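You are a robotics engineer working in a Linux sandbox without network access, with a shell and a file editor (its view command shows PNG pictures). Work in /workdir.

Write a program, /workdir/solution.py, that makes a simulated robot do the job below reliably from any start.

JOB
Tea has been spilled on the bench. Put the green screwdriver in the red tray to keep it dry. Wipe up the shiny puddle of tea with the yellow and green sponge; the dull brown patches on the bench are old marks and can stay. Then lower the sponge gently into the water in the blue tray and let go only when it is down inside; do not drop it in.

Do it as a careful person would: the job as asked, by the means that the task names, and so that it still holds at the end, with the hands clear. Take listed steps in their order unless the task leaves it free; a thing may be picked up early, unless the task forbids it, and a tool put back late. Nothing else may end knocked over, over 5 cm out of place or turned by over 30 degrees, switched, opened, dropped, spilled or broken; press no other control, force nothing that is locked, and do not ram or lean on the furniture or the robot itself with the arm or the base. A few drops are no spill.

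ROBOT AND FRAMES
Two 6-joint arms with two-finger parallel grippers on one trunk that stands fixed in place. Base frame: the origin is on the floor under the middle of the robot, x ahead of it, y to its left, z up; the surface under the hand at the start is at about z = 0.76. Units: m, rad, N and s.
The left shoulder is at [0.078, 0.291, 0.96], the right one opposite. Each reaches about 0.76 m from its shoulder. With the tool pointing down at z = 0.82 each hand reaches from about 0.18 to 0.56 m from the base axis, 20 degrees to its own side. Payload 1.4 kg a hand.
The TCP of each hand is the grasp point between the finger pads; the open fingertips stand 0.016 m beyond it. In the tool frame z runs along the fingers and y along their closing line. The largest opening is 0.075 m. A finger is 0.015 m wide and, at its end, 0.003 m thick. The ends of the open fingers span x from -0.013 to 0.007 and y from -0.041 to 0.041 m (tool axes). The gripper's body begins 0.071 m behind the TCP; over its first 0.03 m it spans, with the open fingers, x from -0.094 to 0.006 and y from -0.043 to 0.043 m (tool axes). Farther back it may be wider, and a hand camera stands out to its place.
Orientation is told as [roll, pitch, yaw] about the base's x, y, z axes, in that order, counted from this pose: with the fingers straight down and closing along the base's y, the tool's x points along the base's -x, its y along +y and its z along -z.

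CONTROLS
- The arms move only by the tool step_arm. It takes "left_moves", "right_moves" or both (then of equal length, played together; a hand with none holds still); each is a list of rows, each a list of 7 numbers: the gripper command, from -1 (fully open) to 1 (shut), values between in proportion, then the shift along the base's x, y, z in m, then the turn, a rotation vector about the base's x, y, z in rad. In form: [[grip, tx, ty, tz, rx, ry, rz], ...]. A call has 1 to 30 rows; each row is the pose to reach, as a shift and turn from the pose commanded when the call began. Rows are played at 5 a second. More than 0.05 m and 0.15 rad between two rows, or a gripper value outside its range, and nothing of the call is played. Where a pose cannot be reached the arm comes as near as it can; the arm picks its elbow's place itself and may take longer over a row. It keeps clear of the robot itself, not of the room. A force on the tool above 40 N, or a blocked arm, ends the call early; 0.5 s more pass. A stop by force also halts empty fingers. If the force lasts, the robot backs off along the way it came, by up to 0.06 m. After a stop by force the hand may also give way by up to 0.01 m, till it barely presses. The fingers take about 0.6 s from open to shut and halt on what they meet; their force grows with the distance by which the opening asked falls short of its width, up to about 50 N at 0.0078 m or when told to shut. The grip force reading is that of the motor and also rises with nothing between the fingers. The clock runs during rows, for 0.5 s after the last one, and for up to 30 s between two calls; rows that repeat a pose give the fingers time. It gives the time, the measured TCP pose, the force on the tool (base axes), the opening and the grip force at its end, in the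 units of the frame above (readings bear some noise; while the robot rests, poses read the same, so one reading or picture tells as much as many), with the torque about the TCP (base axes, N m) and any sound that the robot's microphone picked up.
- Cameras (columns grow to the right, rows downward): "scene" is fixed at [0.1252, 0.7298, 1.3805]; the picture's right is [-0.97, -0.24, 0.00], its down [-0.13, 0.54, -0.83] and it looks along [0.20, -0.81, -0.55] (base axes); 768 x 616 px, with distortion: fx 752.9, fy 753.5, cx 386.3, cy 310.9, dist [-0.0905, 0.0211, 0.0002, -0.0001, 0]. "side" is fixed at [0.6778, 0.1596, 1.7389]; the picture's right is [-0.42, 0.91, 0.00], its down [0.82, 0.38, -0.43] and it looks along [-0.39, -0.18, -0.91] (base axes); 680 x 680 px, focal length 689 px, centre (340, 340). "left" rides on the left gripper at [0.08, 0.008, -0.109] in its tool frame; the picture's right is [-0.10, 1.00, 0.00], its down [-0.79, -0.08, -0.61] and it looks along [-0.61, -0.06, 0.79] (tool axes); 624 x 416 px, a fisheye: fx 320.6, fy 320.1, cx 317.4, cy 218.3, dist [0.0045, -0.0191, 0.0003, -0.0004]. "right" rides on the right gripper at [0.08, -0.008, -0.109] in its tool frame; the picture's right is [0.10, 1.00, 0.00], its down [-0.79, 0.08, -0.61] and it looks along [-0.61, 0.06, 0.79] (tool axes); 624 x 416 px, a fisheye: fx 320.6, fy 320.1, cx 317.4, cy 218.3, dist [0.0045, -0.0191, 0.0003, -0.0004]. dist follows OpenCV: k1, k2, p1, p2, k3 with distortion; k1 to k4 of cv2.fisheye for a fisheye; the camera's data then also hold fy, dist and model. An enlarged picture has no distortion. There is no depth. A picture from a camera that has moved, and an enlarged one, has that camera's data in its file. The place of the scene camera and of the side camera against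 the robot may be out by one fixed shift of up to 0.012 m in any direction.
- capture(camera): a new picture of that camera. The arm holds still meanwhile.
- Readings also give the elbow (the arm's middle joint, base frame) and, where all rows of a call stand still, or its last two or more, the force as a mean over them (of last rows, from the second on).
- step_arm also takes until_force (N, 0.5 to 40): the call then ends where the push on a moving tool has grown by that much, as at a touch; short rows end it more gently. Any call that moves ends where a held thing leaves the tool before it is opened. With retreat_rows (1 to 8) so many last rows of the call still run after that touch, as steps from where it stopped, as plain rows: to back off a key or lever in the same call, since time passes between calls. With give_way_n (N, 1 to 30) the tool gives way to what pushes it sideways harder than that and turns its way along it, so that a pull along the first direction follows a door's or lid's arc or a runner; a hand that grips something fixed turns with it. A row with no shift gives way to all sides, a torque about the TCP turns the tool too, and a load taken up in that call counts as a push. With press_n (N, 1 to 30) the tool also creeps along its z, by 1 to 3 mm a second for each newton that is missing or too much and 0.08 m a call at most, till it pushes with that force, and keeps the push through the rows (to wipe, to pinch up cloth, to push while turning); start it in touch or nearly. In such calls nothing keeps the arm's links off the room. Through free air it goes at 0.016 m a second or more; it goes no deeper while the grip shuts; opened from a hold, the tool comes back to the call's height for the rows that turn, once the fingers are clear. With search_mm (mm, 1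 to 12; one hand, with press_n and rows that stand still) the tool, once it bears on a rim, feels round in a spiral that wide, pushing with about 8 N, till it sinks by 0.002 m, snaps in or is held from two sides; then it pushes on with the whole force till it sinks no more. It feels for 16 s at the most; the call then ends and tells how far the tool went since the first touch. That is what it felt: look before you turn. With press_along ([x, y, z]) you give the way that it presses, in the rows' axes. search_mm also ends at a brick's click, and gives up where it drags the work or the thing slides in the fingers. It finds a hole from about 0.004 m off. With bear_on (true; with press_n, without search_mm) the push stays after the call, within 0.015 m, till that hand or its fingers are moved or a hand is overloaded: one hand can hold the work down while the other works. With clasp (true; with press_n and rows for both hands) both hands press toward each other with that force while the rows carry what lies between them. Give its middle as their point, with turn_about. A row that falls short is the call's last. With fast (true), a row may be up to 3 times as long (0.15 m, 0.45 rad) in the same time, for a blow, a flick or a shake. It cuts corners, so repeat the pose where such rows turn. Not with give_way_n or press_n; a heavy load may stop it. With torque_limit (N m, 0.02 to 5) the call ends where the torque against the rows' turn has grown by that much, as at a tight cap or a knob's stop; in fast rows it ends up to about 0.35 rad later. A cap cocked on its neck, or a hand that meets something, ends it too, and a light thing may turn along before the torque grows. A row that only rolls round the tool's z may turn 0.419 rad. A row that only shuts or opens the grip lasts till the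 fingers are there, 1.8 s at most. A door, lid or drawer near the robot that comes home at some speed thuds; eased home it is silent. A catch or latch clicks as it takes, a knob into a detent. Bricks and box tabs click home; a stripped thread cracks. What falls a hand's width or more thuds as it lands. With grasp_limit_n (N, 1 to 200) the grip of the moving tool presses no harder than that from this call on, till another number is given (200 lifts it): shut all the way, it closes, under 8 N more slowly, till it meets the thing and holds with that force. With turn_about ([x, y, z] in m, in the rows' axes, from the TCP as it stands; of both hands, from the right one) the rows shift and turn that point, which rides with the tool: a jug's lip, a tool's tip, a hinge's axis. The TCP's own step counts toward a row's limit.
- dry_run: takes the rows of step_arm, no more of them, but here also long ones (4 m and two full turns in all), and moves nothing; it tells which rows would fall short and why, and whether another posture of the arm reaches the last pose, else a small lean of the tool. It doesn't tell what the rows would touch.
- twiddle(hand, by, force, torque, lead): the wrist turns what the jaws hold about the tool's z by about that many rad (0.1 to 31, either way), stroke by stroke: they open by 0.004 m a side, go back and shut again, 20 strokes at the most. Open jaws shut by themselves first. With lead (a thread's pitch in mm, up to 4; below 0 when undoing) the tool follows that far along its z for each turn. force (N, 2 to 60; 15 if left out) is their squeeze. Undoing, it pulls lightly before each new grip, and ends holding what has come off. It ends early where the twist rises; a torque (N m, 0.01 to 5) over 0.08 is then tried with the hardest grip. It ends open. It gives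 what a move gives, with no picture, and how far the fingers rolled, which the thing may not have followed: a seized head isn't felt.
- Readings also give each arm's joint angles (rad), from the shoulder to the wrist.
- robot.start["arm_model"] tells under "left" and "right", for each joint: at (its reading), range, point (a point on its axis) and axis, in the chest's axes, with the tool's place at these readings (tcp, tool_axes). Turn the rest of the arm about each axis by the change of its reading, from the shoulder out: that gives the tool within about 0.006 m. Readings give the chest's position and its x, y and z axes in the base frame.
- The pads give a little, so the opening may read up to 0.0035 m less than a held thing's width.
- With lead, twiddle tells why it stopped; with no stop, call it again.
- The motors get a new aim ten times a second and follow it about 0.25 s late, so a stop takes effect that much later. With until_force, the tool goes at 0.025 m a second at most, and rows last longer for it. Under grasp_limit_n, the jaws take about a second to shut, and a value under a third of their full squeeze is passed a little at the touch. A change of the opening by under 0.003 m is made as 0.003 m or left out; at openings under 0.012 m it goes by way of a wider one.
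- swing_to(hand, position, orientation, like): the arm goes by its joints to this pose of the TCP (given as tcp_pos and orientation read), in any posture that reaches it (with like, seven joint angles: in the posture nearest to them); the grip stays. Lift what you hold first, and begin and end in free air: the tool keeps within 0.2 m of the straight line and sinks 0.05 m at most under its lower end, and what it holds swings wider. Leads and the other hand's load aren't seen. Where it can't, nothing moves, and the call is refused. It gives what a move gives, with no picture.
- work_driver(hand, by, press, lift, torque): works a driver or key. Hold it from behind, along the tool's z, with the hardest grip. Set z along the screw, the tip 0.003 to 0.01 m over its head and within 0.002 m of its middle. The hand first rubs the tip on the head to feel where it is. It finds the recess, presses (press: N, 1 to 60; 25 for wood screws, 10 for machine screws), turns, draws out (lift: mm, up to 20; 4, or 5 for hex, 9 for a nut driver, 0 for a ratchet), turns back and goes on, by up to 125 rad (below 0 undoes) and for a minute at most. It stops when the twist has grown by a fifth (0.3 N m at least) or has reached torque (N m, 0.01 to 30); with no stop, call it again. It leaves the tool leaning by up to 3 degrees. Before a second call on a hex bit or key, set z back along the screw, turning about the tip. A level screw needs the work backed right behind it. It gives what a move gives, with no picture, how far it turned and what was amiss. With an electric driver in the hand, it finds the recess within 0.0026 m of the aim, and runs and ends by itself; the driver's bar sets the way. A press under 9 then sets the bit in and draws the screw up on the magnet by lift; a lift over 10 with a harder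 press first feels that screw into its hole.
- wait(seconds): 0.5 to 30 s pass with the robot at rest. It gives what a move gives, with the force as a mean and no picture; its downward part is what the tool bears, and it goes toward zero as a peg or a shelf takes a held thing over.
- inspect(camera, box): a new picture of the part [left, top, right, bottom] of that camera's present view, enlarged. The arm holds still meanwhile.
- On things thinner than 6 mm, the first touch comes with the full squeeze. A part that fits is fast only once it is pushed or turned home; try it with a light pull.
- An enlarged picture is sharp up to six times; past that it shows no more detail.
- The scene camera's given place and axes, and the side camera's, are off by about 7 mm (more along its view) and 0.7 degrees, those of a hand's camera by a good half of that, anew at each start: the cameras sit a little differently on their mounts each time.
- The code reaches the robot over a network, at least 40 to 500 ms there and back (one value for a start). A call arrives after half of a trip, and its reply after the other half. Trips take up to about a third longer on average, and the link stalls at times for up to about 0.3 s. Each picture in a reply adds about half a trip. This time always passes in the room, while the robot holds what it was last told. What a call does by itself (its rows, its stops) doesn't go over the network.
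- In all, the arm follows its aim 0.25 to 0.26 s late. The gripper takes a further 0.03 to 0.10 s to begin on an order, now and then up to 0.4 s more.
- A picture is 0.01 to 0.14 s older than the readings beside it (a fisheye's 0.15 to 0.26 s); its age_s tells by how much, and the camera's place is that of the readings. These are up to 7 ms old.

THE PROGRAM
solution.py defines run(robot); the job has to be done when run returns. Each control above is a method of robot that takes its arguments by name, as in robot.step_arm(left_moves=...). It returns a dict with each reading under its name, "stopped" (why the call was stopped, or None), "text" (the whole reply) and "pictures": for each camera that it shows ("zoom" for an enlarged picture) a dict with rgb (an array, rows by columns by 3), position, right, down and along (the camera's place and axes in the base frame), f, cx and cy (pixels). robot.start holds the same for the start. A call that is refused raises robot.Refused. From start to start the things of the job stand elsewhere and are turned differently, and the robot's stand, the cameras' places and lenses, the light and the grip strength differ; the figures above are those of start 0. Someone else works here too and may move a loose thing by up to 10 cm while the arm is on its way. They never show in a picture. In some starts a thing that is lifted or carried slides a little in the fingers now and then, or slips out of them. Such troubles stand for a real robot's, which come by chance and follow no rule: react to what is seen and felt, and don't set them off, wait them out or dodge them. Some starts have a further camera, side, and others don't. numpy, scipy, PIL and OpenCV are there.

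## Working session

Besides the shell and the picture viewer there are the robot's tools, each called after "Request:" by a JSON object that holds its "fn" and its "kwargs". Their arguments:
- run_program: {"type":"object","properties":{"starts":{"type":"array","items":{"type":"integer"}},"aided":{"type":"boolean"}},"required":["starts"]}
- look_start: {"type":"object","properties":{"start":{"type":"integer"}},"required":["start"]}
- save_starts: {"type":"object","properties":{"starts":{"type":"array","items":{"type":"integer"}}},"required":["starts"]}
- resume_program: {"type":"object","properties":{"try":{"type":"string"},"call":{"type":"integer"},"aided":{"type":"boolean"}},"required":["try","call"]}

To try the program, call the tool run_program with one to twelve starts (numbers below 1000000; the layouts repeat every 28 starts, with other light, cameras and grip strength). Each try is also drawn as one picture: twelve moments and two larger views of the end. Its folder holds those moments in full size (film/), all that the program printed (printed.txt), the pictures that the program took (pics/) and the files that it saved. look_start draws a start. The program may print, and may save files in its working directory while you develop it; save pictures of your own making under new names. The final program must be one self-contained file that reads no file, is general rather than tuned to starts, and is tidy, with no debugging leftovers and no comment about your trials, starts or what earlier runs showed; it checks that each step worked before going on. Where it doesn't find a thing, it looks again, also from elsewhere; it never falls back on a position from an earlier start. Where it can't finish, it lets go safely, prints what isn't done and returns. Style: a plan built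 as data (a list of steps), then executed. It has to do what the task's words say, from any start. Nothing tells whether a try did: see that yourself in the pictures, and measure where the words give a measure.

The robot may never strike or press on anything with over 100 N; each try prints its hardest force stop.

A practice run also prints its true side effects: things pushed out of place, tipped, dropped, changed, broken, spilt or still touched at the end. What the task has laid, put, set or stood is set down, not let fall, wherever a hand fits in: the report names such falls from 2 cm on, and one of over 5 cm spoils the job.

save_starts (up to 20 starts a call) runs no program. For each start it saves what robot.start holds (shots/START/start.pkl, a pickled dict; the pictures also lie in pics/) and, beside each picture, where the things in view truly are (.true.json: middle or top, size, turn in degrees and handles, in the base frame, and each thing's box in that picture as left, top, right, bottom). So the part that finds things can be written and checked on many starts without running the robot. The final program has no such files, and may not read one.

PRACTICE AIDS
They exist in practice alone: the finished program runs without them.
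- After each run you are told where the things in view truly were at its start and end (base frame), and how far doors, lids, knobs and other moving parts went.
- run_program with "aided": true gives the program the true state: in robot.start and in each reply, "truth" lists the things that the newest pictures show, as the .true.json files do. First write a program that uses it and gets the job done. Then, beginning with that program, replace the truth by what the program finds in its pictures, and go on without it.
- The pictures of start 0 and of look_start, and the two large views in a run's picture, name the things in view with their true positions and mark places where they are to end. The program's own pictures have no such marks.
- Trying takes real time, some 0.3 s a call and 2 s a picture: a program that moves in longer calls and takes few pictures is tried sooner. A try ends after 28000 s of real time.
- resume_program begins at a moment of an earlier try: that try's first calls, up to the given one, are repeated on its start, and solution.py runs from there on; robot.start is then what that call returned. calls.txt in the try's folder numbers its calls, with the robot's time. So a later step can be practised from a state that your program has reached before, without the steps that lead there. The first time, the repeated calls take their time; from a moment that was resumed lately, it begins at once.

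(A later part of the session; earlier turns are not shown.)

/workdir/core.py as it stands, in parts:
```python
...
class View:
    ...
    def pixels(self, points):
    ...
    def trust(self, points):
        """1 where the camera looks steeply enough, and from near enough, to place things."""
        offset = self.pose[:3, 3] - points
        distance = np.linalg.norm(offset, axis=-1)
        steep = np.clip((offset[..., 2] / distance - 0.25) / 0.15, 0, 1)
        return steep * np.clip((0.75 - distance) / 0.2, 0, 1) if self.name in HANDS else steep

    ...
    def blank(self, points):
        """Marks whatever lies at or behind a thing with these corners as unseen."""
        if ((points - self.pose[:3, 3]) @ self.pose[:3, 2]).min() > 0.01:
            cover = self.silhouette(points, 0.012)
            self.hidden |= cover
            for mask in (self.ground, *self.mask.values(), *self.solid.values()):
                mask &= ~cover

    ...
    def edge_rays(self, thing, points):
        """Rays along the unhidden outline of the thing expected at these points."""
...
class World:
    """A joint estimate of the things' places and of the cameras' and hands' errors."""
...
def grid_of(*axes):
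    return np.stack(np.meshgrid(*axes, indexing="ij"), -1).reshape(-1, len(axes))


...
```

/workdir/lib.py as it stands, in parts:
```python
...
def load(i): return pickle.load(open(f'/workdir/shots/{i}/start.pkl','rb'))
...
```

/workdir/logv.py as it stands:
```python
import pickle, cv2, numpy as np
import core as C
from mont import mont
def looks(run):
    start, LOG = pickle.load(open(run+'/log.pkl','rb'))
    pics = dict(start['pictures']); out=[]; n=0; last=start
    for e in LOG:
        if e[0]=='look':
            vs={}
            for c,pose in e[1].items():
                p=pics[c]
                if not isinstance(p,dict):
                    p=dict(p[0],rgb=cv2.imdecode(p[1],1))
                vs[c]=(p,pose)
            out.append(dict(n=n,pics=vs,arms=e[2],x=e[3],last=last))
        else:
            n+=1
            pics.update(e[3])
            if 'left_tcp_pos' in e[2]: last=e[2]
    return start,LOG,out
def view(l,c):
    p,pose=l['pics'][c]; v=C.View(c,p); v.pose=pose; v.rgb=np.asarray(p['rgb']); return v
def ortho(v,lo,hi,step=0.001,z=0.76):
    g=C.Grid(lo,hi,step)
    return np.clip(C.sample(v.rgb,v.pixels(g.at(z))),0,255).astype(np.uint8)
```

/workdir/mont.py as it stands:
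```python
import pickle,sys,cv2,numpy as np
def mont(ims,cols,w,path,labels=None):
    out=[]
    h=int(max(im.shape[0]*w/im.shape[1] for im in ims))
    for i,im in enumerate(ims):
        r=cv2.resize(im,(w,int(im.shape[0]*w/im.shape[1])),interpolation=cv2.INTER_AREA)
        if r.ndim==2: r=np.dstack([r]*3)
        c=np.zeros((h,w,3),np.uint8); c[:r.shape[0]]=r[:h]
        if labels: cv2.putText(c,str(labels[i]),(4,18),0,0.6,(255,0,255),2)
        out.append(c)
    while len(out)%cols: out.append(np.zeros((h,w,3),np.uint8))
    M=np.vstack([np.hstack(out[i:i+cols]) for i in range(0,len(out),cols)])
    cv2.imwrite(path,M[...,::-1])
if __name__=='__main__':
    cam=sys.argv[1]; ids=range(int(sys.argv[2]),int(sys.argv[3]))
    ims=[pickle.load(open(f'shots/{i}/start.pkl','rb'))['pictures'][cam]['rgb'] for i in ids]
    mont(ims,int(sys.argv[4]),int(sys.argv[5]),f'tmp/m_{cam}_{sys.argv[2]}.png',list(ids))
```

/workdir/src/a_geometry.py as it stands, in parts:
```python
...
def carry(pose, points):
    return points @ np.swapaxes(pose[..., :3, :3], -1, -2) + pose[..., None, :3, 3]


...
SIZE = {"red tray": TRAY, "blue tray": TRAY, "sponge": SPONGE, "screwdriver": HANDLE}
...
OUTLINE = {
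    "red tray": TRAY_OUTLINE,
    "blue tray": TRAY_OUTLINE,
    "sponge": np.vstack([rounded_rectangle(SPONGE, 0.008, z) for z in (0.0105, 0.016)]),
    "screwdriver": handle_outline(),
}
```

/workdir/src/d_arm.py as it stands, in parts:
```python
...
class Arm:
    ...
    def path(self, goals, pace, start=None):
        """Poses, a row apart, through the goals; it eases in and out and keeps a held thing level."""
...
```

View /workdir/tmp/m1.png

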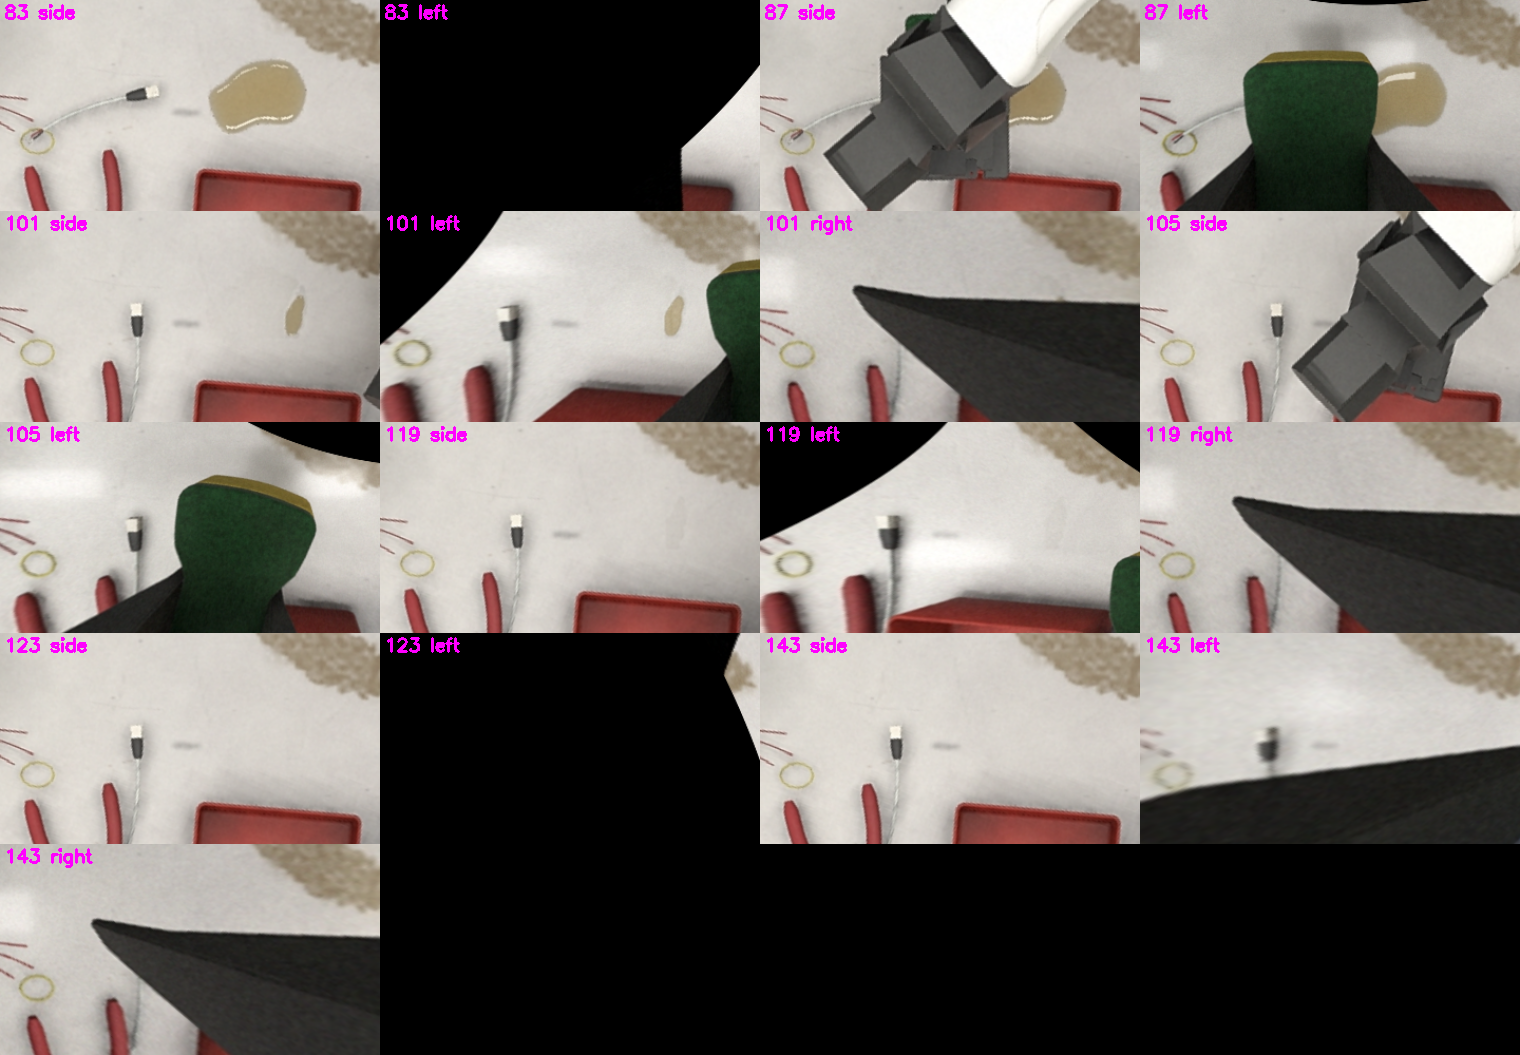

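```bash
cd /workdir && cat > tmp/t6.py <<'EOF'
import sys; sys.path.insert(0,'/workdir')
from logv import *
np.set_printoptions(precision=1,suppress=True,linewidth=170)
for run in sys.argv[1:]:
    s,L,ls=looks(run); print(run)
    cmd=np.array(s['left_tcp_pos']); n=0; show=False
    for e in L:
        if e[0]=='look': continue
        n+=1
        if e[0]=='step_arm' and 'left_moves' in e[1]:
            rows=np.array(e[1]['left_moves']); ext=cmd+rows[:,1:4]; cmd=ext[-1]; r=e[2]
            if 'grasp_limit_n' in e[1]: show=True
            sp=[t['centre'] for t in r.get('truth') or [] if t['name']=='sponge']
            if show: print(n,len(rows),e[1].get('press_n',''),'cmd',cmd*1000,'yrange',np.array([ext[:,1].min(),ext[:,1].max()])*1000,'lag',(cmd-r['left_tcp_pos'])*1000,'F',r['left_contact_force'],'rpy',np.degrees(r['left_orientation']),sp,'!' if any('reach' in k for k in r) else '')
EOF
python3 tmp/t6.py runs/008_start19 runs/008_start23 | cut -c1-200
```

```text
runs/008_start19
79 8  cmd [271.8 215.2 775.1] yrange [215.2 215.2] lag [-1.3  0.3 -1.7] F [1.1, -0.7, 0.8] rpy [ 6.5  0.7 68.7] [[0.274, 0.207, 0.776]] 
80 7  cmd [271.8 215.2 838.4] yrange [215.2 215.2] lag [2.6 0.1 3.9] F [0.3, 1.3, -2.2] rpy [ 7.2  0.8 68.6] [[0.27, 0.208, 0.833]] 
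84 14  cmd [327.6 -76.9 843.8] yrange [-76.9 203. ] lag [-3.8 -1.  -0.3] F [5.7, -6.0, 1.6] rpy [ 0.9  5.7 -0.9] [[0.327, -0.096, 0.845]] 
88 3  cmd [327.2 -70.8 848.1] yrange [-73.8 -70.8] lag [-0.2 -3.1  5.6] F [-6.0, 8.5, -1.4] rpy [ 4.2  5.  -2. ] [[0.317, -0.082, 0.835]] 
89 22 2 cmd [327.2 -70.8 848.1] yrange [-70.8 -70.8] lag [-2.8  1.3 61.3] F [4.8, -4.4, 0.9] rpy [ 3.   4.  -2.1] [[0.321, -0.087, 0.781]] 
90 5 2 cmd [327.2 -70.8 848.1] yrange [-70.8 -70.8] lag [-2.7  1.1 62.3] F [0.9, -0.7, 4.4] rpy [ 3.   4.  -2.1] [[0.321, -0.087, 0.78]] 
91 20 4 cmd [338.4   8.2 848.1] yrange [-66.3  51.3] lag [-5.8 13.6 69.9] F [-5.7, 4.3, 8.3] rpy [ 0.2  3.6 -1.9] [[0.336, -0.021, 0.777]] 
92 20 4 cmd [328.4  24.1 848.1] yrange [-68.7  24.1] lag [-14.4  35.9  70.1] F [3.3, -9.1, 5.9] rpy [-2.8  0.7 -1.7] [[0.335, -0.031, 0.778]] 
93 19 4 cmd [338.4 -68.7 848.1] yrange [-68.7  51.3] lag [ -6.3 -36.6  63.2] F [-1.1, 8.4, 7.7] rpy [10.9  5.1 -2. ] [[0.338, -0.042, 0.777]] 
94 7  cmd [338.4 -68.7 916.1] yrange [-68.7 -68.7] lag [-3.1 -4.2 93. ] F [4.1, -3.8, -0.1] rpy [ 5.2  4.4 -2.2] [[0.331, -0.077, 0.814]] 
96 4  cmd [338.4 -68.7 942.3] yrange [-68.7 -68.7] lag [-4.1 -3.  95.1] F [5.2, -4.7, 0.4] rpy [ 4.6  3.8 -2.3] [[0.33, -0.077, 0.838]] !
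97 10  cmd [332.  127.2 942.9] yrange [-56.5 127.2] lag [ 9.2 -4.6 99. ] F [-4.7, 2.2, -2.8] rpy [ 4.4  6.1 -1.3] [[0.31, 0.125, 0.833]] 
102 8  cmd [334.8  -5.4 942.7] yrange [ -5.4 116.1] lag [-0.9 -4.3 91.1] F [-5.8, 6.6, -0.7] rpy [  0.8   3.5 -16.3] [[0.328, -0.015, 0.845]] 
106 3  cmd [326.   -2.  937.5] yrange [-3.7 -2. ] lag [-2.  -2.8 90. ] F [-4.2, 3.7, -0.7] rpy [  2.    5.4 -17. ] [[0.32, -0.014, 0.84]] 
107 22 2 cmd [326.   -2.  937.5] yrange [-2. -2.] lag [ -3.   -0.6 152.9] F [-1.4, 1.0, 2.1] rpy [  1.9   5.2 -17. ] [[0.321, -0.016, 0.778]] 
108 5 2 cmd [326.   -2.  937.5] yrange [-2. -2.] lag [ -3.   -0.7 155.5] F [0.4, 0.7, 2.4] rpy [  1.9   5.2 -17. ] [[0.321, -0.015, 0.777]] 
109 5 2 cmd [326.   -2.  937.5] yrange [-2. -2.] lag [ -3.1  -0.6 156.7] F [-0.6, 0.2, 4.6] rpy [  1.9   5.2 -17. ] [[0.321, -0.015, 0.776]] 
110 18 4 cmd [323.8   2.1 937.5] yrange [ 2.1 69.1] lag [-11.7 -10.9 157.3] F [3.8, 2.5, 8.1] rpy [  3.4   5.  -17. ] [[0.33, 0.0, 0.776]] 
111 18 4 cmd [328.5   0.5 937.5] yrange [ 0.5 69.3] lag [ -8.5 -15.1 156.8] F [-2.0, 7.2, 6.7] rpy [  4.4   5.4 -16.9] [[0.331, 0.003, 0.776]] 
112 7  cmd [ 328.5    0.5 1004.6] yrange [0.5 0.5] lag [  0.   -6.1 183.9] F [0.3, 0.8, -1.5] rpy [  3.6   6.5 -17.2] [[0.321, -0.007, 0.813]] 
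114 4  cmd [ 328.5    0.5 1032. ] yrange [0.5 0.5] lag [ -1.2  -5.8 184.3] F [-0.4, 0.6, -2.0] rpy [  3.7   6.5 -17.2] [[0.322, -0.008, 0.839]] 
115 9  cmd [ 407.2  151.  1027.1] yrange [ 11.3 151. ] lag [  1.6  -0.6 179.8] F [1.4, -1.3, -1.4] rpy [  1.2   5.6 -16.4] [[0.401, 0.143, 0.841]] 
120 18  cmd [ 476.6  223.1 1026.8] yrange [153.2 223.1] lag [  3.1  -0.5 180.7] F [-0.7, -0.3, -1.7] rpy [ 5.8 -4.4 96.2] [[0.474, 0.219, 0.845]] 
124 3  cmd [ 469.4  238.1 1024.9] yrange [230.6 238.1] lag [  0.6  -0.9 181. ] F [4.6, -1.1, -0.6] rpy [ 5.  -3.8 95.7] [[0.47, 0.235, 0.844]] 
128 22 2 cmd [ 469.4  238.1 1024.9] yrange [238.1 238.1] lag [ -3.   -1.3 239. ] F [0.8, -2.1, 2.2] rpy [ 3.6 -3.5 95.7] [[0.474, 0.236, 0.787]] 
129 6 2 cmd [ 469.4  238.1 1024.9] yrange [238.1 238.1] lag [ -2.9  -1.2 247.2] F [-1.8, -0.8, 4.1] rpy [ 3.6 -3.5 95.7] [[0.474, 0.236, 0.781]] 
130 5 2 cmd [ 469.4  238.1 1024.9] yrange [238.1 238.1] lag [ -3.4  -1.1 248.4] F [-0.7, 0.1, 4.8] rpy [ 3.5 -3.4 95.7] [[0.474, 0.236, 0.78]] 
134 4  cmd [ 469.4  238.1 1024.9] yrange [238.1 238.1] lag [-15.6  -1.6 247.1] F [1.8, -0.5, 4.7] rpy [ 0.7 -2.7 96.2] [[0.483, 0.236, 0.78]] 
135 9  cmd [ 466.8  237.  1124.8] yrange [237.  237.9] lag [  2.5  -2.9 269.3] F [-4.2, -0.2, -2.5] rpy [ 4.9 -3.4 95.9] [[0.481, 0.239, 0.78]] 
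139 20  cmd [ 290.2  343.7 1230.9] yrange [239.  343.7] lag [ -4.5  -0.3 261.9] F [2.8, -0.9, 1.7] rpy [ -3.8   5.1 -30.9] [[0.481, 0.239, 0.78]] 
runs/008_start23
30 8  cmd [ 335.9 -109.   780.5] yrange [-109. -109.] lag [-1.   1.  -3.7] F [0.4, -1.6, 1.3] rpy [   0.5  -31.2 -125.3] [[0.39, 0.303, 0.776]] 
31 7  cmd [ 335.9 -109.   842.6] yrange [-109. -109.] lag [ 2.1 -3.2 11.3] F [0.9, 0.3, -1.6] rpy [  -1.5  -30.7 -124.3] [[0.39, 0.303, 0.776]] 
35 4  cmd [ 335.9 -109.   857.8] yrange [-109. -109.] lag [ 1.6 -2.9 11.6] F [-0.2, 0.7, -3.0] rpy [  -1.4  -30.7 -124.3] [[0.39, 0.303, 0.776]] 
36 14  cmd [513.6 -25.4 858.7] yrange [-105.9  -25.4] lag [ 4.5  0.4 -2.1] F [-9.3, 5.3, -1.1] rpy [-14.  -31.3 -29.5] [[0.39, 0.303, 0.776]] 
37 13  cmd [664.9  45.7 859.5] yrange [-19.2  45.7] lag [10.8  6.8 -4.5] F [1.9, -1.9, -0.3] rpy [-26.9 -30.3  48.3] [[0.39, 0.303, 0.776]] !
41 4  cmd [673.7  60.4 838.9] yrange [49.4 60.4] lag [12.5  7.1 -3.1] F [-3.1, 1.0, 0.5] rpy [-26.9 -29.7  54. ] [[0.39, 0.303, 0.776]] 
45 22 2 cmd [673.7  60.4 838.9] yrange [60.4 60.4] lag [ 4.5  9.  51.9] F [4.2, -2.2, 2.6] rpy [-29.1 -30.1  55.4] [[0.39, 0.303, 0.776]] 
46 6 2 cmd [673.7  60.4 838.9] yrange [60.4 60.4] lag [ 2.2 10.3 52.1] F [1.4, -1.2, 3.3] rpy [-29.9 -30.2  55.8] [[0.39, 0.303, 0.776]] 
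50 4  cmd [673.7  60.4 838.9] yrange [60.4 60.4] lag [-2.8 13.1 49.6] F [4.3, -1.2, 2.0] rpy [-31.8 -30.4  56.8] [[0.39, 0.303, 0.776]] 
51 9  cmd [646.8  57.1 928.3] yrange [57.1 59.8] lag [12.5  1.1 91.8] F [-0.6, 1.2, -2.5] rpy [-25.5 -29.5  53.8] [[0.39, 0.303, 0.776]] 
55 15  cmd [ 302.6  344.1 1064.4] yrange [ 57.1 344.1] lag [ 8.3  5.2 77.4] F [3.0, -0.9, 0.4] rpy [ -0.6  -0.4 -29. ] [[0.39, 0.303, 0.776]] 
63 13  cmd [367.6 278.  941.7] yrange [278.  341.1] lag [ 7.8  4.2 74.3] F [-0.5, 1.3, 1.6] rpy [  0.3 -24.9  39. ] [[0.39, 0.303, 0.776]] 
67 5  cmd [382.9 293.5 890.6] yrange [280.6 293.5] lag [ 7.5  4.9 74.3] F [0.0, -0.8, 2.2] rpy [  0.6 -25.6  39.7] [[0.39, 0.303, 0.776]] 
71 7  cmd [393.5 305.8 857.8] yrange [294.8 305.8] lag [10.9  4.3 76.1] F [-3.1, -0.2, 1.2] rpy [  1.4 -24.6  39.3] [[0.39, 0.303, 0.776]] 
75 8  cmd [393.5 305.8 857.8] yrange [305.8 305.8] lag [ 9.4  4.7 76.3] F [-3.0, -0.2, 0.9] rpy [  1.3 -24.7  39. ] [[0.39, 0.304, 0.776]] 
76 7  cmd [393.5 305.8 920.4] yrange [305.8 305.8] lag [13.3  4.1 83.4] F [0.1, 0.7, -2.5] rpy [  2.2 -23.7  38.7] [[0.385, 0.305, 0.83]] 
80 16  cmd [445.3 -28.5 925.9] yrange [-28.5 293.9] lag [ 9.8  2.9 74.7] F [-4.2, 5.6, 0.4] rpy [ -0.9 -25.3  13.2] [[0.442, -0.027, 0.842]] 
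84 3  cmd [442.5 -29.5 917.7] yrange [-29.5 -29. ] lag [ 9.3  2.6 74.2] F [-2.7, 5.3, 0.2] rpy [  0.4 -24.7  12.6] [[0.44, -0.028, 0.834]] 
85 22 2 cmd [442.5 -29.5 917.7] yrange [-29.5 -29.5] lag [  7.1   7.  133.7] F [-2.6, 3.5, 3.6] rpy [ -0.4 -25.2  12.9] [[0.443, -0.032, 0.777]] 
86 6 2 cmd [442.5 -29.5 917.7] yrange [-29.5 -29.5] lag [  6.2   6.9 134.6] F [-0.8, 0.3, 3.7] rpy [ -0.5 -25.3  12.9] [[0.443, -0.032, 0.777]] 
87 20 4 cmd [424.2  48.9 917.7] yrange [-25.2  91.6] lag [ -9.7  35.7 137.4] F [-4.9, 1.9, 8.9] rpy [ -7.4 -27.3  14.8] [[0.44, 0.013, 0.777]] 
88 19 4 cmd [416.   60.3 917.7] yrange [-25.4  60.3] lag [-16.5  47.2 136.6] F [3.0, -7.5, 4.9] rpy [ -9.4 -28.5  16.4] [[0.44, 0.013, 0.777]] 
89 19 4 cmd [443.8 -24.2 917.7] yrange [-24.2  91.5] lag [  7.3 -19.8 136.6] F [-6.7, 9.3, 7.6] rpy [  6.4 -25.6  10.3] [[0.444, 0.004, 0.776]] 
90 7  cmd [443.8 -24.2 983.3] yrange [-24.2 -24.2] lag [ 11.1  -0.6 165.9] F [1.0, -0.3, -2.2] rpy [  2.8 -23.9  11.5] [[0.439, -0.018, 0.806]] 
92 4  cmd [ 443.8  -24.2 1010.8] yrange [-24.2 -24.2] lag [ 10.6  -0.2 165.8] F [-2.2, 3.4, -2.4] rpy [  2.9 -23.8  11.5] [[0.44, -0.019, 0.834]] 
93 10  cmd [ 430.2  165.9 1010.9] yrange [-12.4 165.9] lag [ 10.4   4.8 160. ] F [1.9, -1.1, -0.2] rpy [ -0.7 -24.6  13.4] [[0.425, 0.163, 0.842]] 
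98 8  cmd [ 431.4   17.7 1006.3] yrange [ 17.7 153.6] lag [ 10.4   3.1 154.7] F [-3.5, 3.4, -0.4] rpy [  1.  -25.8  -3.2] [[0.427, 0.017, 0.842]] 
102 3  cmd [430.4  17.4 997.2] yrange [17.4 17.6] lag [  8.9   3.7 151. ] F [-0.8, 0.9, 1.3] rpy [  1.  -25.6  -2.9] [[0.427, 0.016, 0.836]] 
103 22 2 cmd [430.4  17.4 997.2] yrange [17.4 17.4] lag [  7.3   6.7 212.7] F [-2.8, 3.5, 5.2] rpy [  0.6 -25.9  -2.7] [[0.43, 0.014, 0.777]] 
104 6 2 cmd [430.4  17.4 997.2] yrange [17.4 17.4] lag [  6.1   6.6 215.4] F [-1.0, 1.5, 5.0] rpy [  0.5 -26.1  -2.6] [[0.43, 0.014, 0.776]] 
105 5 2 cmd [430.4  17.4 997.2] yrange [17.4 17.4] lag [  6.3   7.  215.8] F [-0.5, 0.1, 4.8] rpy [  0.5 -26.1  -2.6] [[0.43, 0.014, 0.776]] 
106 21 4 cmd [429.   21.4 997.2] yrange [ 21.4 101.4] lag [ -1.4  -2.  217.3] F [0.7, 2.1, 6.7] rpy [  2.3 -26.6  -2.5] [[0.438, 0.029, 0.776]] 
107 21 4 cmd [436.4  21.4 997.2] yrange [ 21.4 101.4] lag [  3.9  -8.  217.5] F [-4.7, 7.6, 7.3] rpy [  3.7 -25.8  -3.2] [[0.44, 0.035, 0.776]] 
108 7  cmd [ 436.4   21.4 1061.9] yrange [21.4 21.4] lag [ 11.7  -1.8 245.6] F [-1.0, 0.7, -2.2] rpy [  2.7 -23.7  -3.1] [[0.431, 0.027, 0.806]] 
110 4  cmd [ 436.4   21.4 1090.5] yrange [21.4 21.4] lag [ 11.2  -0.7 245.8] F [0.5, 0.6, -1.5] rpy [  2.6 -23.7  -3. ] [[0.431, 0.025, 0.834]] 
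111 9  cmd [ 436.2  193.6 1089.2] yrange [ 33.7 193.6] lag [ 10.5   4.9 240. ] F [3.6, -2.1, -0.7] rpy [ -0.5 -25.4  -1.7] [[0.431, 0.188, 0.841]] 
116 9  cmd [ 433.2   39.8 1083.7] yrange [ 39.8 182.7] lag [ 10.9   2.9 234.7] F [-3.8, 3.2, -0.5] rpy [ -0.1 -26.2  -2.9] [[0.429, 0.039, 0.839]] 
120 3  cmd [ 434.1   37.7 1077.6] yrange [37.7 38.7] lag [ 11.2   2.2 235.3] F [-6.1, 6.3, -0.5] rpy [  0.5 -25.4  -2.6] [[0.429, 0.038, 0.833]] 
121 22 2 cmd [ 434.1   37.7 1077.6] yrange [37.7 37.7] lag [  7.4   6.  292.8] F [-0.6, 0.0, 3.2] rpy [  0.  -26.   -2.2] [[0.433, 0.035, 0.777]] 
122 6 2 cmd [ 434.1   37.7 1077.6] yrange [37.7 37.7] lag [  6.5   6.6 295.5] F [-1.2, 0.6, 4.4] rpy [ -0.1 -26.2  -2.2] [[0.434, 0.034, 0.776]] 
123 5 2 cmd [ 434.1   37.7 1077.6] yrange [37.7 37.7] lag [  6.3   6.4 296.1] F [-1.2, 0.5, 5.9] rpy [ -0.1 -26.2  -2.1] [[0.434, 0.034, 0.776]] 
124 16 4 cmd [ 429.4   45.8 1077.6] yrange [ 41.2 101.2] lag [ -0.1   9.4 298.9] F [0.5, -1.9, 7.8] rpy [  0.2 -26.8  -3.1] [[0.436, 0.04, 0.776]] 
125 15 4 cmd [ 434.4   41.2 1077.6] yrange [41.2 99.3] lag [  4.1   4.2 298.9] F [-6.4, 5.4, 7.9] rpy [  0.6 -26.3  -3.2] [[0.437, 0.041, 0.776]] 
126 7  cmd [ 434.4   41.2 1142.6] yrange [41.2 41.2] lag [ 12.   -1.5 326. ] F [0.0, 0.3, -2.1] rpy [  2.2 -23.9  -3.7] [[0.429, 0.046, 0.806]] 
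128 4  cmd [ 434.4   41.2 1171.2] yrange [41.2 41.2] lag [ 12.1  -1.1 326.1] F [0.0, 0.7, -2.7] rpy [  2.2 -23.9  -3.6] [[0.428, 0.045, 0.835]] 
129 9  cmd [ 437.8  203.7 1169.6] yrange [ 52.8 203.7] lag [ 11.2   4.6 321.4] F [2.4, -2.0, -0.6] rpy [ -0.7 -25.3  -1.8] [[0.432, 0.199, 0.84]] 
134 11  cmd [ 646.7  239.1 1167.8] yrange [205.7 239.1] lag [  9.5   6.4 313.3] F [9.0, -1.5, 1.9] rpy [  0.1 -26.6   6.9] [[0.641, 0.232, 0.845]] 
138 22 2 cmd [ 646.7  239.1 1167.8] yrange [239.1 239.1] lag [  8.2   6.2 377.4] F [-2.8, 1.0, 2.7] rpy [  0.  -26.8   7. ] [[0.643, 0.233, 0.782]] 
139 6 2 cmd [ 646.7  239.1 1167.8] yrange [239.1 239.1] lag [  6.9   6.2 380.6] F [-1.7, 0.0, 2.8] rpy [ -0.1 -27.1   7.1] [[0.644, 0.233, 0.781]] 
140 5 2 cmd [ 646.7  239.1 1167.8] yrange [239.1 239.1] lag [  6.3   5.9 382.4] F [-6.0, 0.1, 4.4] rpy [ -0.2 -27.3   7.1] [[0.644, 0.233, 0.78]] 
144 4  cmd [ 646.7  239.1 1167.8] yrange [239.1 239.1] lag [  6.    6.4 380.8] F [1.0, 0.1, 0.7] rpy [ -0.2 -27.3   7.1] [[0.645, 0.233, 0.78]] 
145 9  cmd [ 628.8  237.3 1263.6] yrange [237.3 238.8] lag [ 12.7   3.3 411.8] F [2.1, 0.2, -1.5] rpy [  0.5 -25.1   7. ] [[0.64, 0.221, 0.78]] 
149 12  cmd [ 298.9  347.3 1382.4] yrange [237.4 347.3] lag [  7.5   5.6 401.3] F [3.2, 0.4, 1.6] rpy [  0.6  -1.  -30.5] [[0.64, 0.221, 0.78]] 
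```

```bash
cd /workdir && cat > moved.py <<'EOF'
import sys; sys.path.insert(0,'/workdir')
from logv import *
def moved(run):
    s,L=pickle.load(open(run+'/log.pkl','rb')); n=0; last={}; out=[]
    for t in s.get('truth') or []: last[t['name']]=t
    for e in L:
        if e[0]=='look': continue
        n+=1
        for t in e[2].get('truth') or []:
            k=t['name']
            if k in('tray reject','TO TEST tray'):
                p=np.array(t.get('top') or t['centre']); q=last.get(k)
                if q is None or np.linalg.norm(p-np.array(q.get('top') or q['centre']))>0.0025:
                    out.append(f"#{n} {e[0]} {k} {p.tolist()} {t['yaw']}"); last[k]=t
    return out
if __name__=='__main__':
    for r in sys.argv[1:]: print(r,*moved(r),sep='\n  ')
EOF
python3 moved.py runs/008_start2 runs/008_start23; grep -v '^\.$' runs/008_start23/printed.txt | sed -n 4,46p | cut -c1-250
```

```text
runs/008_start2
  #97 step_arm tray reject [0.57, 0.004, 0.763] -97.0
  #140 step_arm tray reject [0.573, 0.003, 0.763] -95.0
runs/008_start23
  #45 step_arm tray reject [0.682, 0.041, 0.763] 177.0
  #51 step_arm tray reject [0.659, 0.052, 0.763] 178.0
  look #6 red:sSl e6,1,0 | blu:sSl e6,3,0 | spo:sSl e4,5,-0 | scr:sSlr e1,-0,-0 | lE [ 0.  -0.   2.4] [2. 5. 5.] | rE [ 1.1 -0.5 -0.3] [1. 2. 2.]
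Done: find the things and the puddle
   #9 t16.8 l x16  p[0.3619, -0.0622, 0.8544] F[-3.5, 4.5, -0.2] w0.075 g0.0  
  look #12 red:sS e6,1,0 | blu:sS e6,3,0 | spo:sS e4,4,-0 | scr:sl e1,-0,-0 | lE [ 0.7 -0.1  2.4] [ 2.  9. -6.]
shaft 1.9443395882844925
   #13 t21.8 l x6  p[0.347, -0.1015, 0.8111] F[-1.3, 2.1, 0.2] w0.075 g0.1  
  look #16 red:sS e6,1,0 | blu:sS e7,3,0 | spo:sS e5,5,-0 | scr:l e1,0,-0 | lE [0.1 0.5 2.3] [ 3.  9. -7.]
off [0.9 4.5 0.6]
   #17 t26.1 l x3  p[0.3427, -0.1, 0.8049] F[0.6, 1.0, 0.0] w0.075 g0.1  
  look #20 red:sS e6,1,0 | blu:sS e6,3,0 | spo:sS e5,4,-0 | scr:sl e2,0,-1 | lE [-0.3  0.8  2.4] [ 3.  9. -8.]
off [1.7 0.  6.1]
   #21 t30.6 l x3  p[0.3421, -0.0996, 0.8035] F[2.2, -1.6, 0.1] w0.0361 g0.0  
   #22 t32.7 l x5 {'until_force': 18} p[0.3357, -0.111, 0.7949] F[-3.4, 4.3, 3.0] w0.0361 g0.1  
  look #25 red:sS e6,2,0 | blu:sS e6,3,0 | spo:sS e5,5,-0 | scr:sl e2,1,-1 | lE [-0.1  0.7  2.6] [ 3.  9. -7.]
off [5.9 0.1 6.1]
   #26 t37.3 l x4 {'until_force': 18} p[0.3358, -0.1086, 0.7841] F[-4.1, 4.8, 1.6] w0.0361 g0.0  
  look #29 red:sS e6,2,0 | blu:sS e6,3,0 | spo:sS e5,5,-0 | scr:s e2,1,-1 | lE [-0.1  0.7  2.7] [ 3.  8. -7.]
off [1.3 1.6 2. ]
   #30 t43.3 l x8 {'grasp_limit_n': 35} p[0.3369, -0.11, 0.7842] F[0.4, -1.6, 1.3] w0.0171 g31.5  
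   #31 t45.6 l x7  p[0.3338, -0.1058, 0.8313] F[0.9, 0.3, -1.6] w0.0171 g31.6  
  look #34 red:sS e6,2,0 | blu:sS e6,3,0 | spo:sS e5,5,-0 | lE [-0.1  0.7  2.6] [ 3.  8. -6.] | held est [ 0.348 -0.079  0.816] tilt [1. 2.] true [0.346, -0.08, 0.815] [0.806, 0.823] 2
   #35 t49.8 l x4  p[0.3343, -0.1061, 0.8462] F[-0.2, 0.7, -3.0] w0.0171 g31.9  
   #36 t53.5 l x14  p[0.5091, -0.0258, 0.8608] F[-9.3, 5.3, -1.1] w0.0171 g31.8  
   #37 t56.6 l x13  p[0.6541, 0.0389, 0.864] F[1.9, -1.9, -0.3] w0.0171 g32.0  {'left hand out of reach, approached as far as the arm can': 'row 11 (row 11: the arm is stretched; short by 0.003 m and 0.017 rad)'}
  look #40 red:sSl e6,2,0 | blu:sSl e6,4,0 | spo:sS e5,5,-0 | lE [-0.8  0.4  2. ] [ 3.  3. -2.] | held est [0.642 0.026 0.853] tilt [-0. 23.] true [0.638, 0.022, 0.848] [0.835, 0.861] 22
   #41 t61.0 l x4  p[0.6612, 0.0533, 0.842] F[-3.1, 1.0, 0.5] w0.0171 g32.0  
  look #44 red:sSl e6,2,0 | blu:sSl e6,4,0 | spo:sS e5,5,-0 | lE [-0.8  0.4  1.9] [ 3.  3. -2.] | held est [0.651 0.039 0.832] tilt [ 0. 24.] true [0.648, 0.035, 0.828] [0.815, 0.84] 22
   #45 t68.9 l x22 {'press_n': 2, 'press_along': [0, 0, -1]} p[0.6692, 0.0514, 0.787] F[4.2, -2.2, 2.6] w0.0171 g31.3  
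   #46 t71.0 l x6 {'press_n': 2, 'press_along': [0, 0, -1]} p[0.6715, 0.0501, 0.7868] F[1.4, -1.2, 3.3] w0.0171 g31.9  
touch [ 9. -3.  5.]
  look #49 red:sSl e6,2,-0 | blu:sS e6,4,0 | spo:sS e5,5,-0 | lE [-0.9  0.1  1.9] [ 2.  4. -2.] | held est [0.66  0.036 0.776] tilt [-1. 26.] true [0.659, 0.032, 0.773] [0.759, 0.786] 25
   #50 t75.5 l x4  p[0.6765, 0.0473, 0.7893] F[4.3, -1.2, 2.0] w0.03 g0.0  
   #51 t78.2 l x9  p[0.6343, 0.056, 0.8365] F[-0.6, 1.2, -2.5] w0.03 g0.1  
  look #54 red:sSl e6,2,-1 | blu:sSl e6,3,0 | spo:sS e5,4,-0 | scr:Sl e12,7,-1 | lE [-0.8 -0.1  1.3] [-0.  7. -3.]
   #55 t85.3 l x15  p[0.2943, 0.3389, 0.987] F[3.0, -0.9, 0.4] w0.0748 g0.0  
  look #59 red:sSlr e6,2,-1 | blu:sSl e7,4,0 | spo:sSl e4,4,-0 | scr:sS e9,7,0 | lE [-0.3 -0.1  2.5] [3. 6. 4.] | rE [ 1.3 -1.   0.2] [3. 1. 2.]
Done: put the screwdriver in the red tray
   #63 t95.3 l x13  p[0.3598, 0.2738, 0.8674] F[-0.5, 1.3, 1.6] w0.0748 g0.2  
  look #66 red:sSl e6,2,-1 | blu:sSl e6,4,0 | spo:sSl e5,4,-0 | scr:sSl e8,6,0 | lE [-0.5 -0.5  2.7] [4. 4. 4.]
   #67 t100.1 l x5  p[0.3754, 0.2886, 0.8163] F[0.0, -0.8, 2.2] w0.0748 g0.1  
  look #70 red:sS e6,3,-1 | blu:sS e6,4,0 | spo:sSl e4,4,-0 | scr:sS e7,5,1 | lE [-0.6 -0.4  2.6] [5. 3. 3.]
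off [0.8 2.  0.4]
   #71 t105.7 l x7 {'until_force': 18} p[0.3826, 0.3015, 0.7817] F[-3.1, -0.2, 1.2] w0.0748 g0.1  
```

```bash
cd /workdir && grep -v '^\.$' runs/008_start2/printed.txt | grep -E "^   #|touch|strokes|tea|Setb" | sed -n 8,52p | cut -c1-220
```

```text
   #26 t25.8 r x8 {'grasp_limit_n': 35} p[0.3453, -0.1043, 0.7936] F[-0.2, -0.1, 0.0] w0.0 g0.0 STOP stopped in row 1 (right hand): the held thing left the tool; the commanded pose is now the measured one {'stopped in ro
Setback: the screwdriver is not in the fingers
   #27 t27.4 r x4  p[0.3453, -0.1041, 0.7938] F[-0.3, -0.3, -0.1] w0.0118 g0.0  
   #28 t29.8 r x9  p[0.3308, -0.1069, 0.8859] F[0.0, 0.2, -1.6] w0.0118 g0.0  
   #29 t32.2 r x9  p[0.2866, -0.3224, 0.9804] F[-0.3, 1.4, -1.6] w0.0751 g0.1  
   #36 t37.0 r x9  p[0.3229, -0.1105, 0.8743] F[-0.9, -1.0, 0.8] w0.0751 g0.0  
   #40 t40.5 r x6  p[0.3413, -0.1035, 0.8193] F[-0.2, 0.8, 1.8] w0.0751 g0.0  
Setback: the screwdriver has moved
   #44 t43.3 r x4  p[0.3412, -0.1037, 0.8192] F[-0.3, 0.8, 1.3] w0.0751 g0.1  
   #45 t45.7 r x9  p[0.3253, -0.1086, 0.9073] F[0.7, -0.6, -1.7] w0.0751 g0.1  
   #46 t47.9 r x8  p[0.287, -0.3242, 0.9776] F[-0.5, 1.1, -2.5] w0.0751 g0.2  
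   #54 t53.1 r x10  p[0.3348, -0.0502, 0.8721] F[-3.0, -3.6, -0.6] w0.0751 g0.0  
   #58 t56.5 r x6  p[0.356, -0.0344, 0.8134] F[-0.8, 0.7, 2.2] w0.0751 g0.1  
   #62 t59.3 r x3  p[0.3567, -0.0418, 0.8079] F[-1.5, 0.0, 3.1] w0.0751 g0.1  
   #66 t63.0 r x3  p[0.3557, -0.0419, 0.8067] F[-0.4, -0.5, 1.7] w0.0359 g0.0  
   #67 t64.9 r x6 {'until_force': 18} p[0.3619, -0.0428, 0.7809] F[-2.8, -2.6, 1.0] w0.0359 g0.1  
   #71 t69.2 r x8 {'grasp_limit_n': 35} p[0.3636, -0.0413, 0.7813] F[-1.4, -0.4, 1.4] w0.0166 g30.5  
   #72 t71.2 r x7  p[0.3607, -0.044, 0.8327] F[1.0, 0.4, -2.1] w0.0166 g30.9  
   #76 t73.8 r x3  p[0.3611, -0.0436, 0.8433] F[-0.5, 0.1, -3.0] w0.0166 g31.1  
   #77 t77.4 r x15  p[0.5805, -0.0162, 0.8549] F[0.1, 0.1, 1.2] w0.0166 g30.6  
   #81 t79.7 r x3  p[0.5767, -0.0192, 0.8292] F[6.0, 4.0, -1.2] w0.0166 g30.3  
   #85 t82.2 r x3  p[0.5778, -0.0196, 0.8457] F[7.9, 5.0, -1.8] w0.0166 g30.5  
   #86 t83.4 r x3  p[0.5815, -0.0174, 0.8463] F[7.1, 4.1, 0.7] w0.0166 g30.7  
   #90 t89.6 r x22 {'press_n': 2, 'press_along': [0, 0, -1]} p[0.5849, -0.0153, 0.7954] F[4.8, 3.1, 0.7] w0.0166 g30.9  
   #91 t92.0 r x9 {'press_n': 2, 'press_along': [0, 0, -1]} p[0.5901, -0.0125, 0.7875] F[0.7, 0.9, 3.3] w0.0166 g30.9  
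   #92 t93.8 r x6 {'press_n': 2, 'press_along': [0, 0, -1]} p[0.5919, -0.0116, 0.7874] F[-0.3, 0.3, 4.8] w0.0166 g30.6  
touch [11.  6.  5.]
   #96 t96.5 r x4  p[0.5951, -0.0111, 0.789] F[1.0, -0.3, 4.3] w0.0296 g0.1  
   #97 t98.9 r x9  p[0.5703, -0.0338, 0.8483] F[0.2, 0.8, -2.5] w0.0296 g0.0  
   #101 t104.0 r x13  p[0.3001, -0.3237, 0.9848] F[3.4, 0.2, 1.1] w0.0751 g0.0  
   #109 t110.0 l x9  p[0.4823, 0.259, 0.8599] F[0.9, 0.9, 2.0] w0.0751 g0.0  
   #113 t113.2 l x5  p[0.4935, 0.2306, 0.8087] F[-3.8, 1.4, 0.9] w0.0751 g0.0  
   #117 t115.9 l x3  p[0.5, 0.2297, 0.8143] F[-3.6, 1.5, -0.2] w0.0751 g0.1  
   #121 t119.7 l x7 {'until_force': 18} p[0.5108, 0.2153, 0.7874] F[-4.9, 0.2, 1.6] w0.0751 g0.0  
   #125 t125.2 l x8 {'grasp_limit_n': 8} p[0.5151, 0.2145, 0.7891] F[-1.7, 0.8, 1.1] w0.0485 g4.9  
   #126 t127.1 l x7  p[0.5108, 0.2149, 0.8365] F[1.5, 0.5, -2.7] w0.0455 g4.9  
strokes [[0.429, 0.037], [0.429, -0.083], [0.424, -0.083], [0.424, 0.037]] 180.0 0.9482200556106266
   #130 t130.0 l x3  p[0.5112, 0.215, 0.8506] F[0.3, 0.0, -3.6] w0.0455 g5.1  
   #131 t132.8 l x11  p[0.4206, 0.0338, 0.8603] F[-0.6, 1.4, 0.7] w0.0455 g4.5  
   #135 t135.3 l x3  p[0.4219, 0.0317, 0.8543] F[0.6, 0.0, 2.0] w0.0455 g4.4  
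   #136 t140.3 l x22 {'press_n': 2, 'press_along': [0, 0, -1]} p[0.4227, 0.0308, 0.7903] F[-1.8, 0.5, 4.6] w0.0455 g4.8  
   #137 t141.9 l x5 {'press_n': 2, 'press_along': [0, 0, -1]} p[0.423, 0.0303, 0.7892] F[-1.8, 0.4, 4.5] w0.0455 g5.4  
touch [ 4. -4.  2.]
   #138 t146.3 l x19 {'press_n': 4, 'press_along': [0, 0, -1]} p[0.4294, -0.0618, 0.7865] F[2.4, -5.4, 4.5] w0.0459 g5.5  
   #139 t150.7 l x19 {'press_n': 4, 'press_along': [0, 0, -1]} p[0.4351, -0.0443, 0.7807] F[-4.3, 7.7, 9.5] w0.0425 g6.6  
```

```bash
cd /workdir && grep -v '^\.$' runs/008_start2/printed.txt | sed -n 6,36p | cut -c1-200; cat > edges.py <<'EOF'
import sys; sys.path.insert(0,'/workdir')
from logv import *
def draw(l,c,things=C.SIZE):
    w=C.World(); w.x=l['x'].copy(); w.known=set(C.SIZE)
    v=view(l,c); im=v.rgb.copy()
    for h,(pose,hold,load) in l['arms'].items():
        if load: v.blank(C.carry(pose@hold,C.grid_of(*np.outer(C.SIZE[load],[-.5,.5]))))
    im[v.hidden]=(im[v.hidden]*0.7+[20,0,20]).astype(np.uint8)
    for t in things:
        pts=C.carry(w.pose(t),C.OUTLINE[t])
        if v.trust(pts.mean(0))<0.3: continue
        n=20 if t!='screwdriver' else 12
        for ring in pts.reshape(-1,n,3):
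            ring=np.vstack([np.linspace(a,b,8) for a,b in zip(ring,np.roll(ring,-1,0))])
            cv2.polylines(im,[v.pixels(ring).round().astype(np.int32)],True,(255,255,0),1)
        r=v.edge_rays(t,pts)
        if r is not None:
            for p in v.pixels(r@v.pose[:3,:3].T+v.pose[:3,3]): cv2.circle(im,tuple(p.round().astype(int)),2,(0,255,255),-1)
    return im
if __name__=='__main__':
    ims=[];lab=[]
    for a in sys.argv[1:]:
        run,n,c=a.split(':'); s,L,ls=looks('runs/'+run)
        l=[l for l in ls if l['n']==int(n)][0]; ims.append(draw(l,c)); lab.append(a)
    mont(ims,2,700,'tmp/m1.png',lab)
EOF
python3 edges.py 008_start19:123:left 008_start19:133:left 008_start2:168:left 008_start2:25:right
```

```text
   #9 t11.4 r x9  p[0.3178, -0.1108, 0.866] F[-1.5, -2.6, -0.8] w0.0751 g0.1  
  look #12 red:sSr e-0,-2,0 | blu:sS e1,-1,0 | spo:sS e-1,-1,0 | scr:sSr e-3,-3,0 | rE [ 1.9 -0.1 -1.5] [  4.  -3. -10.]
shaft 0.8931878507137294
   #13 t14.6 r x5  p[0.341, -0.0971, 0.8204] F[-0.5, 0.3, 1.6] w0.0751 g0.1  
  look #16 red:sS e-0,-1,0 | blu:sS e1,-1,0 | spo:sS e-1,-1,0 | scr:sr e-3,-3,0 | rE [ 1.9 -0.1 -1.4] [  4.  -3. -10.]
off [5.9 6.4 3. ]
   #17 t17.3 r x3  p[0.338, -0.1053, 0.8142] F[-0.2, 1.1, 1.1] w0.0751 g0.0  
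  look #20 red:sS e0,-1,0 | blu:sS e2,-0,0 | spo:sS e-0,-0,0 | scr:sr e-3,-3,1 | rE [ 1.9 -0.1 -1.4] [ 4. -3. -9.]
off [0.4 1.4 1. ]
   #21 t20.2 r x3  p[0.337, -0.1059, 0.8134] F[0.9, 1.1, 0.9] w0.0359 g0.0  
   #22 t22.1 r x6 {'until_force': 18} p[0.3432, -0.1049, 0.789] F[-2.1, -0.7, 0.6] w0.0359 g0.1  
  look #25 red:sS e0,-0,0 | blu:sS e2,1,0 | spo:sS e-0,0,0 | scr:sr e-3,-0,1 | rE [ 2.1 -0.  -1.4] [ 4. -5. -9.]
off [2.1 6.  1.3]
   #26 t25.8 r x8 {'grasp_limit_n': 35} p[0.3453, -0.1043, 0.7936] F[-0.2, -0.1, 0.0] w0.0 g0.0 STOP stopped in row 1 (right hand): the held thing left the tool; the commanded pose is now the measured
Setback: the screwdriver is not in the fingers
   #27 t27.4 r x4  p[0.3453, -0.1041, 0.7938] F[-0.3, -0.3, -0.1] w0.0118 g0.0  
   #28 t29.8 r x9  p[0.3308, -0.1069, 0.8859] F[0.0, 0.2, -1.6] w0.0118 g0.0  
   #29 t32.2 r x9  p[0.2866, -0.3224, 0.9804] F[-0.3, 1.4, -1.6] w0.0751 g0.1  
  look #33 red:sSlr e1,-1,1 | blu:sSl e2,1,0 | spo:sSl e-0,0,0 | scr:sS e-2,-3,1 | lE [-0.3  0.6 -2.3] [-3.  0.  4.] | rE [ 3.  -0.2 -1.6] [ 0. -4. -4.]
   #36 t37.0 r x9  p[0.3229, -0.1105, 0.8743] F[-0.9, -1.0, 0.8] w0.0751 g0.0  
  look #39 red:sSr e0,-1,1 | blu:sS e2,1,0 | spo:sS e-0,0,0 | scr:sSr e-2,-3,1 | rE [ 2.2 -0.1 -1.3] [  5.  -3. -10.]
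shaft 0.44098447076976277
   #40 t40.5 r x6  p[0.3413, -0.1035, 0.8193] F[-0.2, 0.8, 1.8] w0.0751 g0.0  
  look #43 red:sS e1,-1,0 | blu:sS e2,1,0 | spo:sS e-0,0,0 | scr:sSr e-3,-4,2 | rE [ 2.3  0.3 -1.2] [ 3. -2. -5.]
Setback: the screwdriver has moved
   #44 t43.3 r x4  p[0.3412, -0.1037, 0.8192] F[-0.3, 0.8, 1.3] w0.0751 g0.1  
   #45 t45.7 r x9  p[0.3253, -0.1086, 0.9073] F[0.7, -0.6, -1.7] w0.0751 g0.1  
   #46 t47.9 r x8  p[0.287, -0.3242, 0.9776] F[-0.5, 1.1, -2.5] w0.0751 g0.2  
  look #50 red:sSlr e1,-1,1 | blu:sSl e2,1,0 | spo:sSl e0,0,0 | scr:sSl e-2,-3,1 | lE [-0.4  0.6 -2.3] [-3.  0.  4.] | rE [ 2.7 -0.2 -1.7] [-1. -2. -2.]
   #54 t53.1 r x10  p[0.3348, -0.0502, 0.8721] F[-3.0, -3.6, -0.6] w0.0751 g0.0  
  look #57 red:sSr e1,-1,0 | blu:sS e2,1,0 | spo:sSr e-0,0,0 | scr:sSr e-3,-3,1 | rE [ 2.2  1.  -1.3] [-1. -5. -4.]
```

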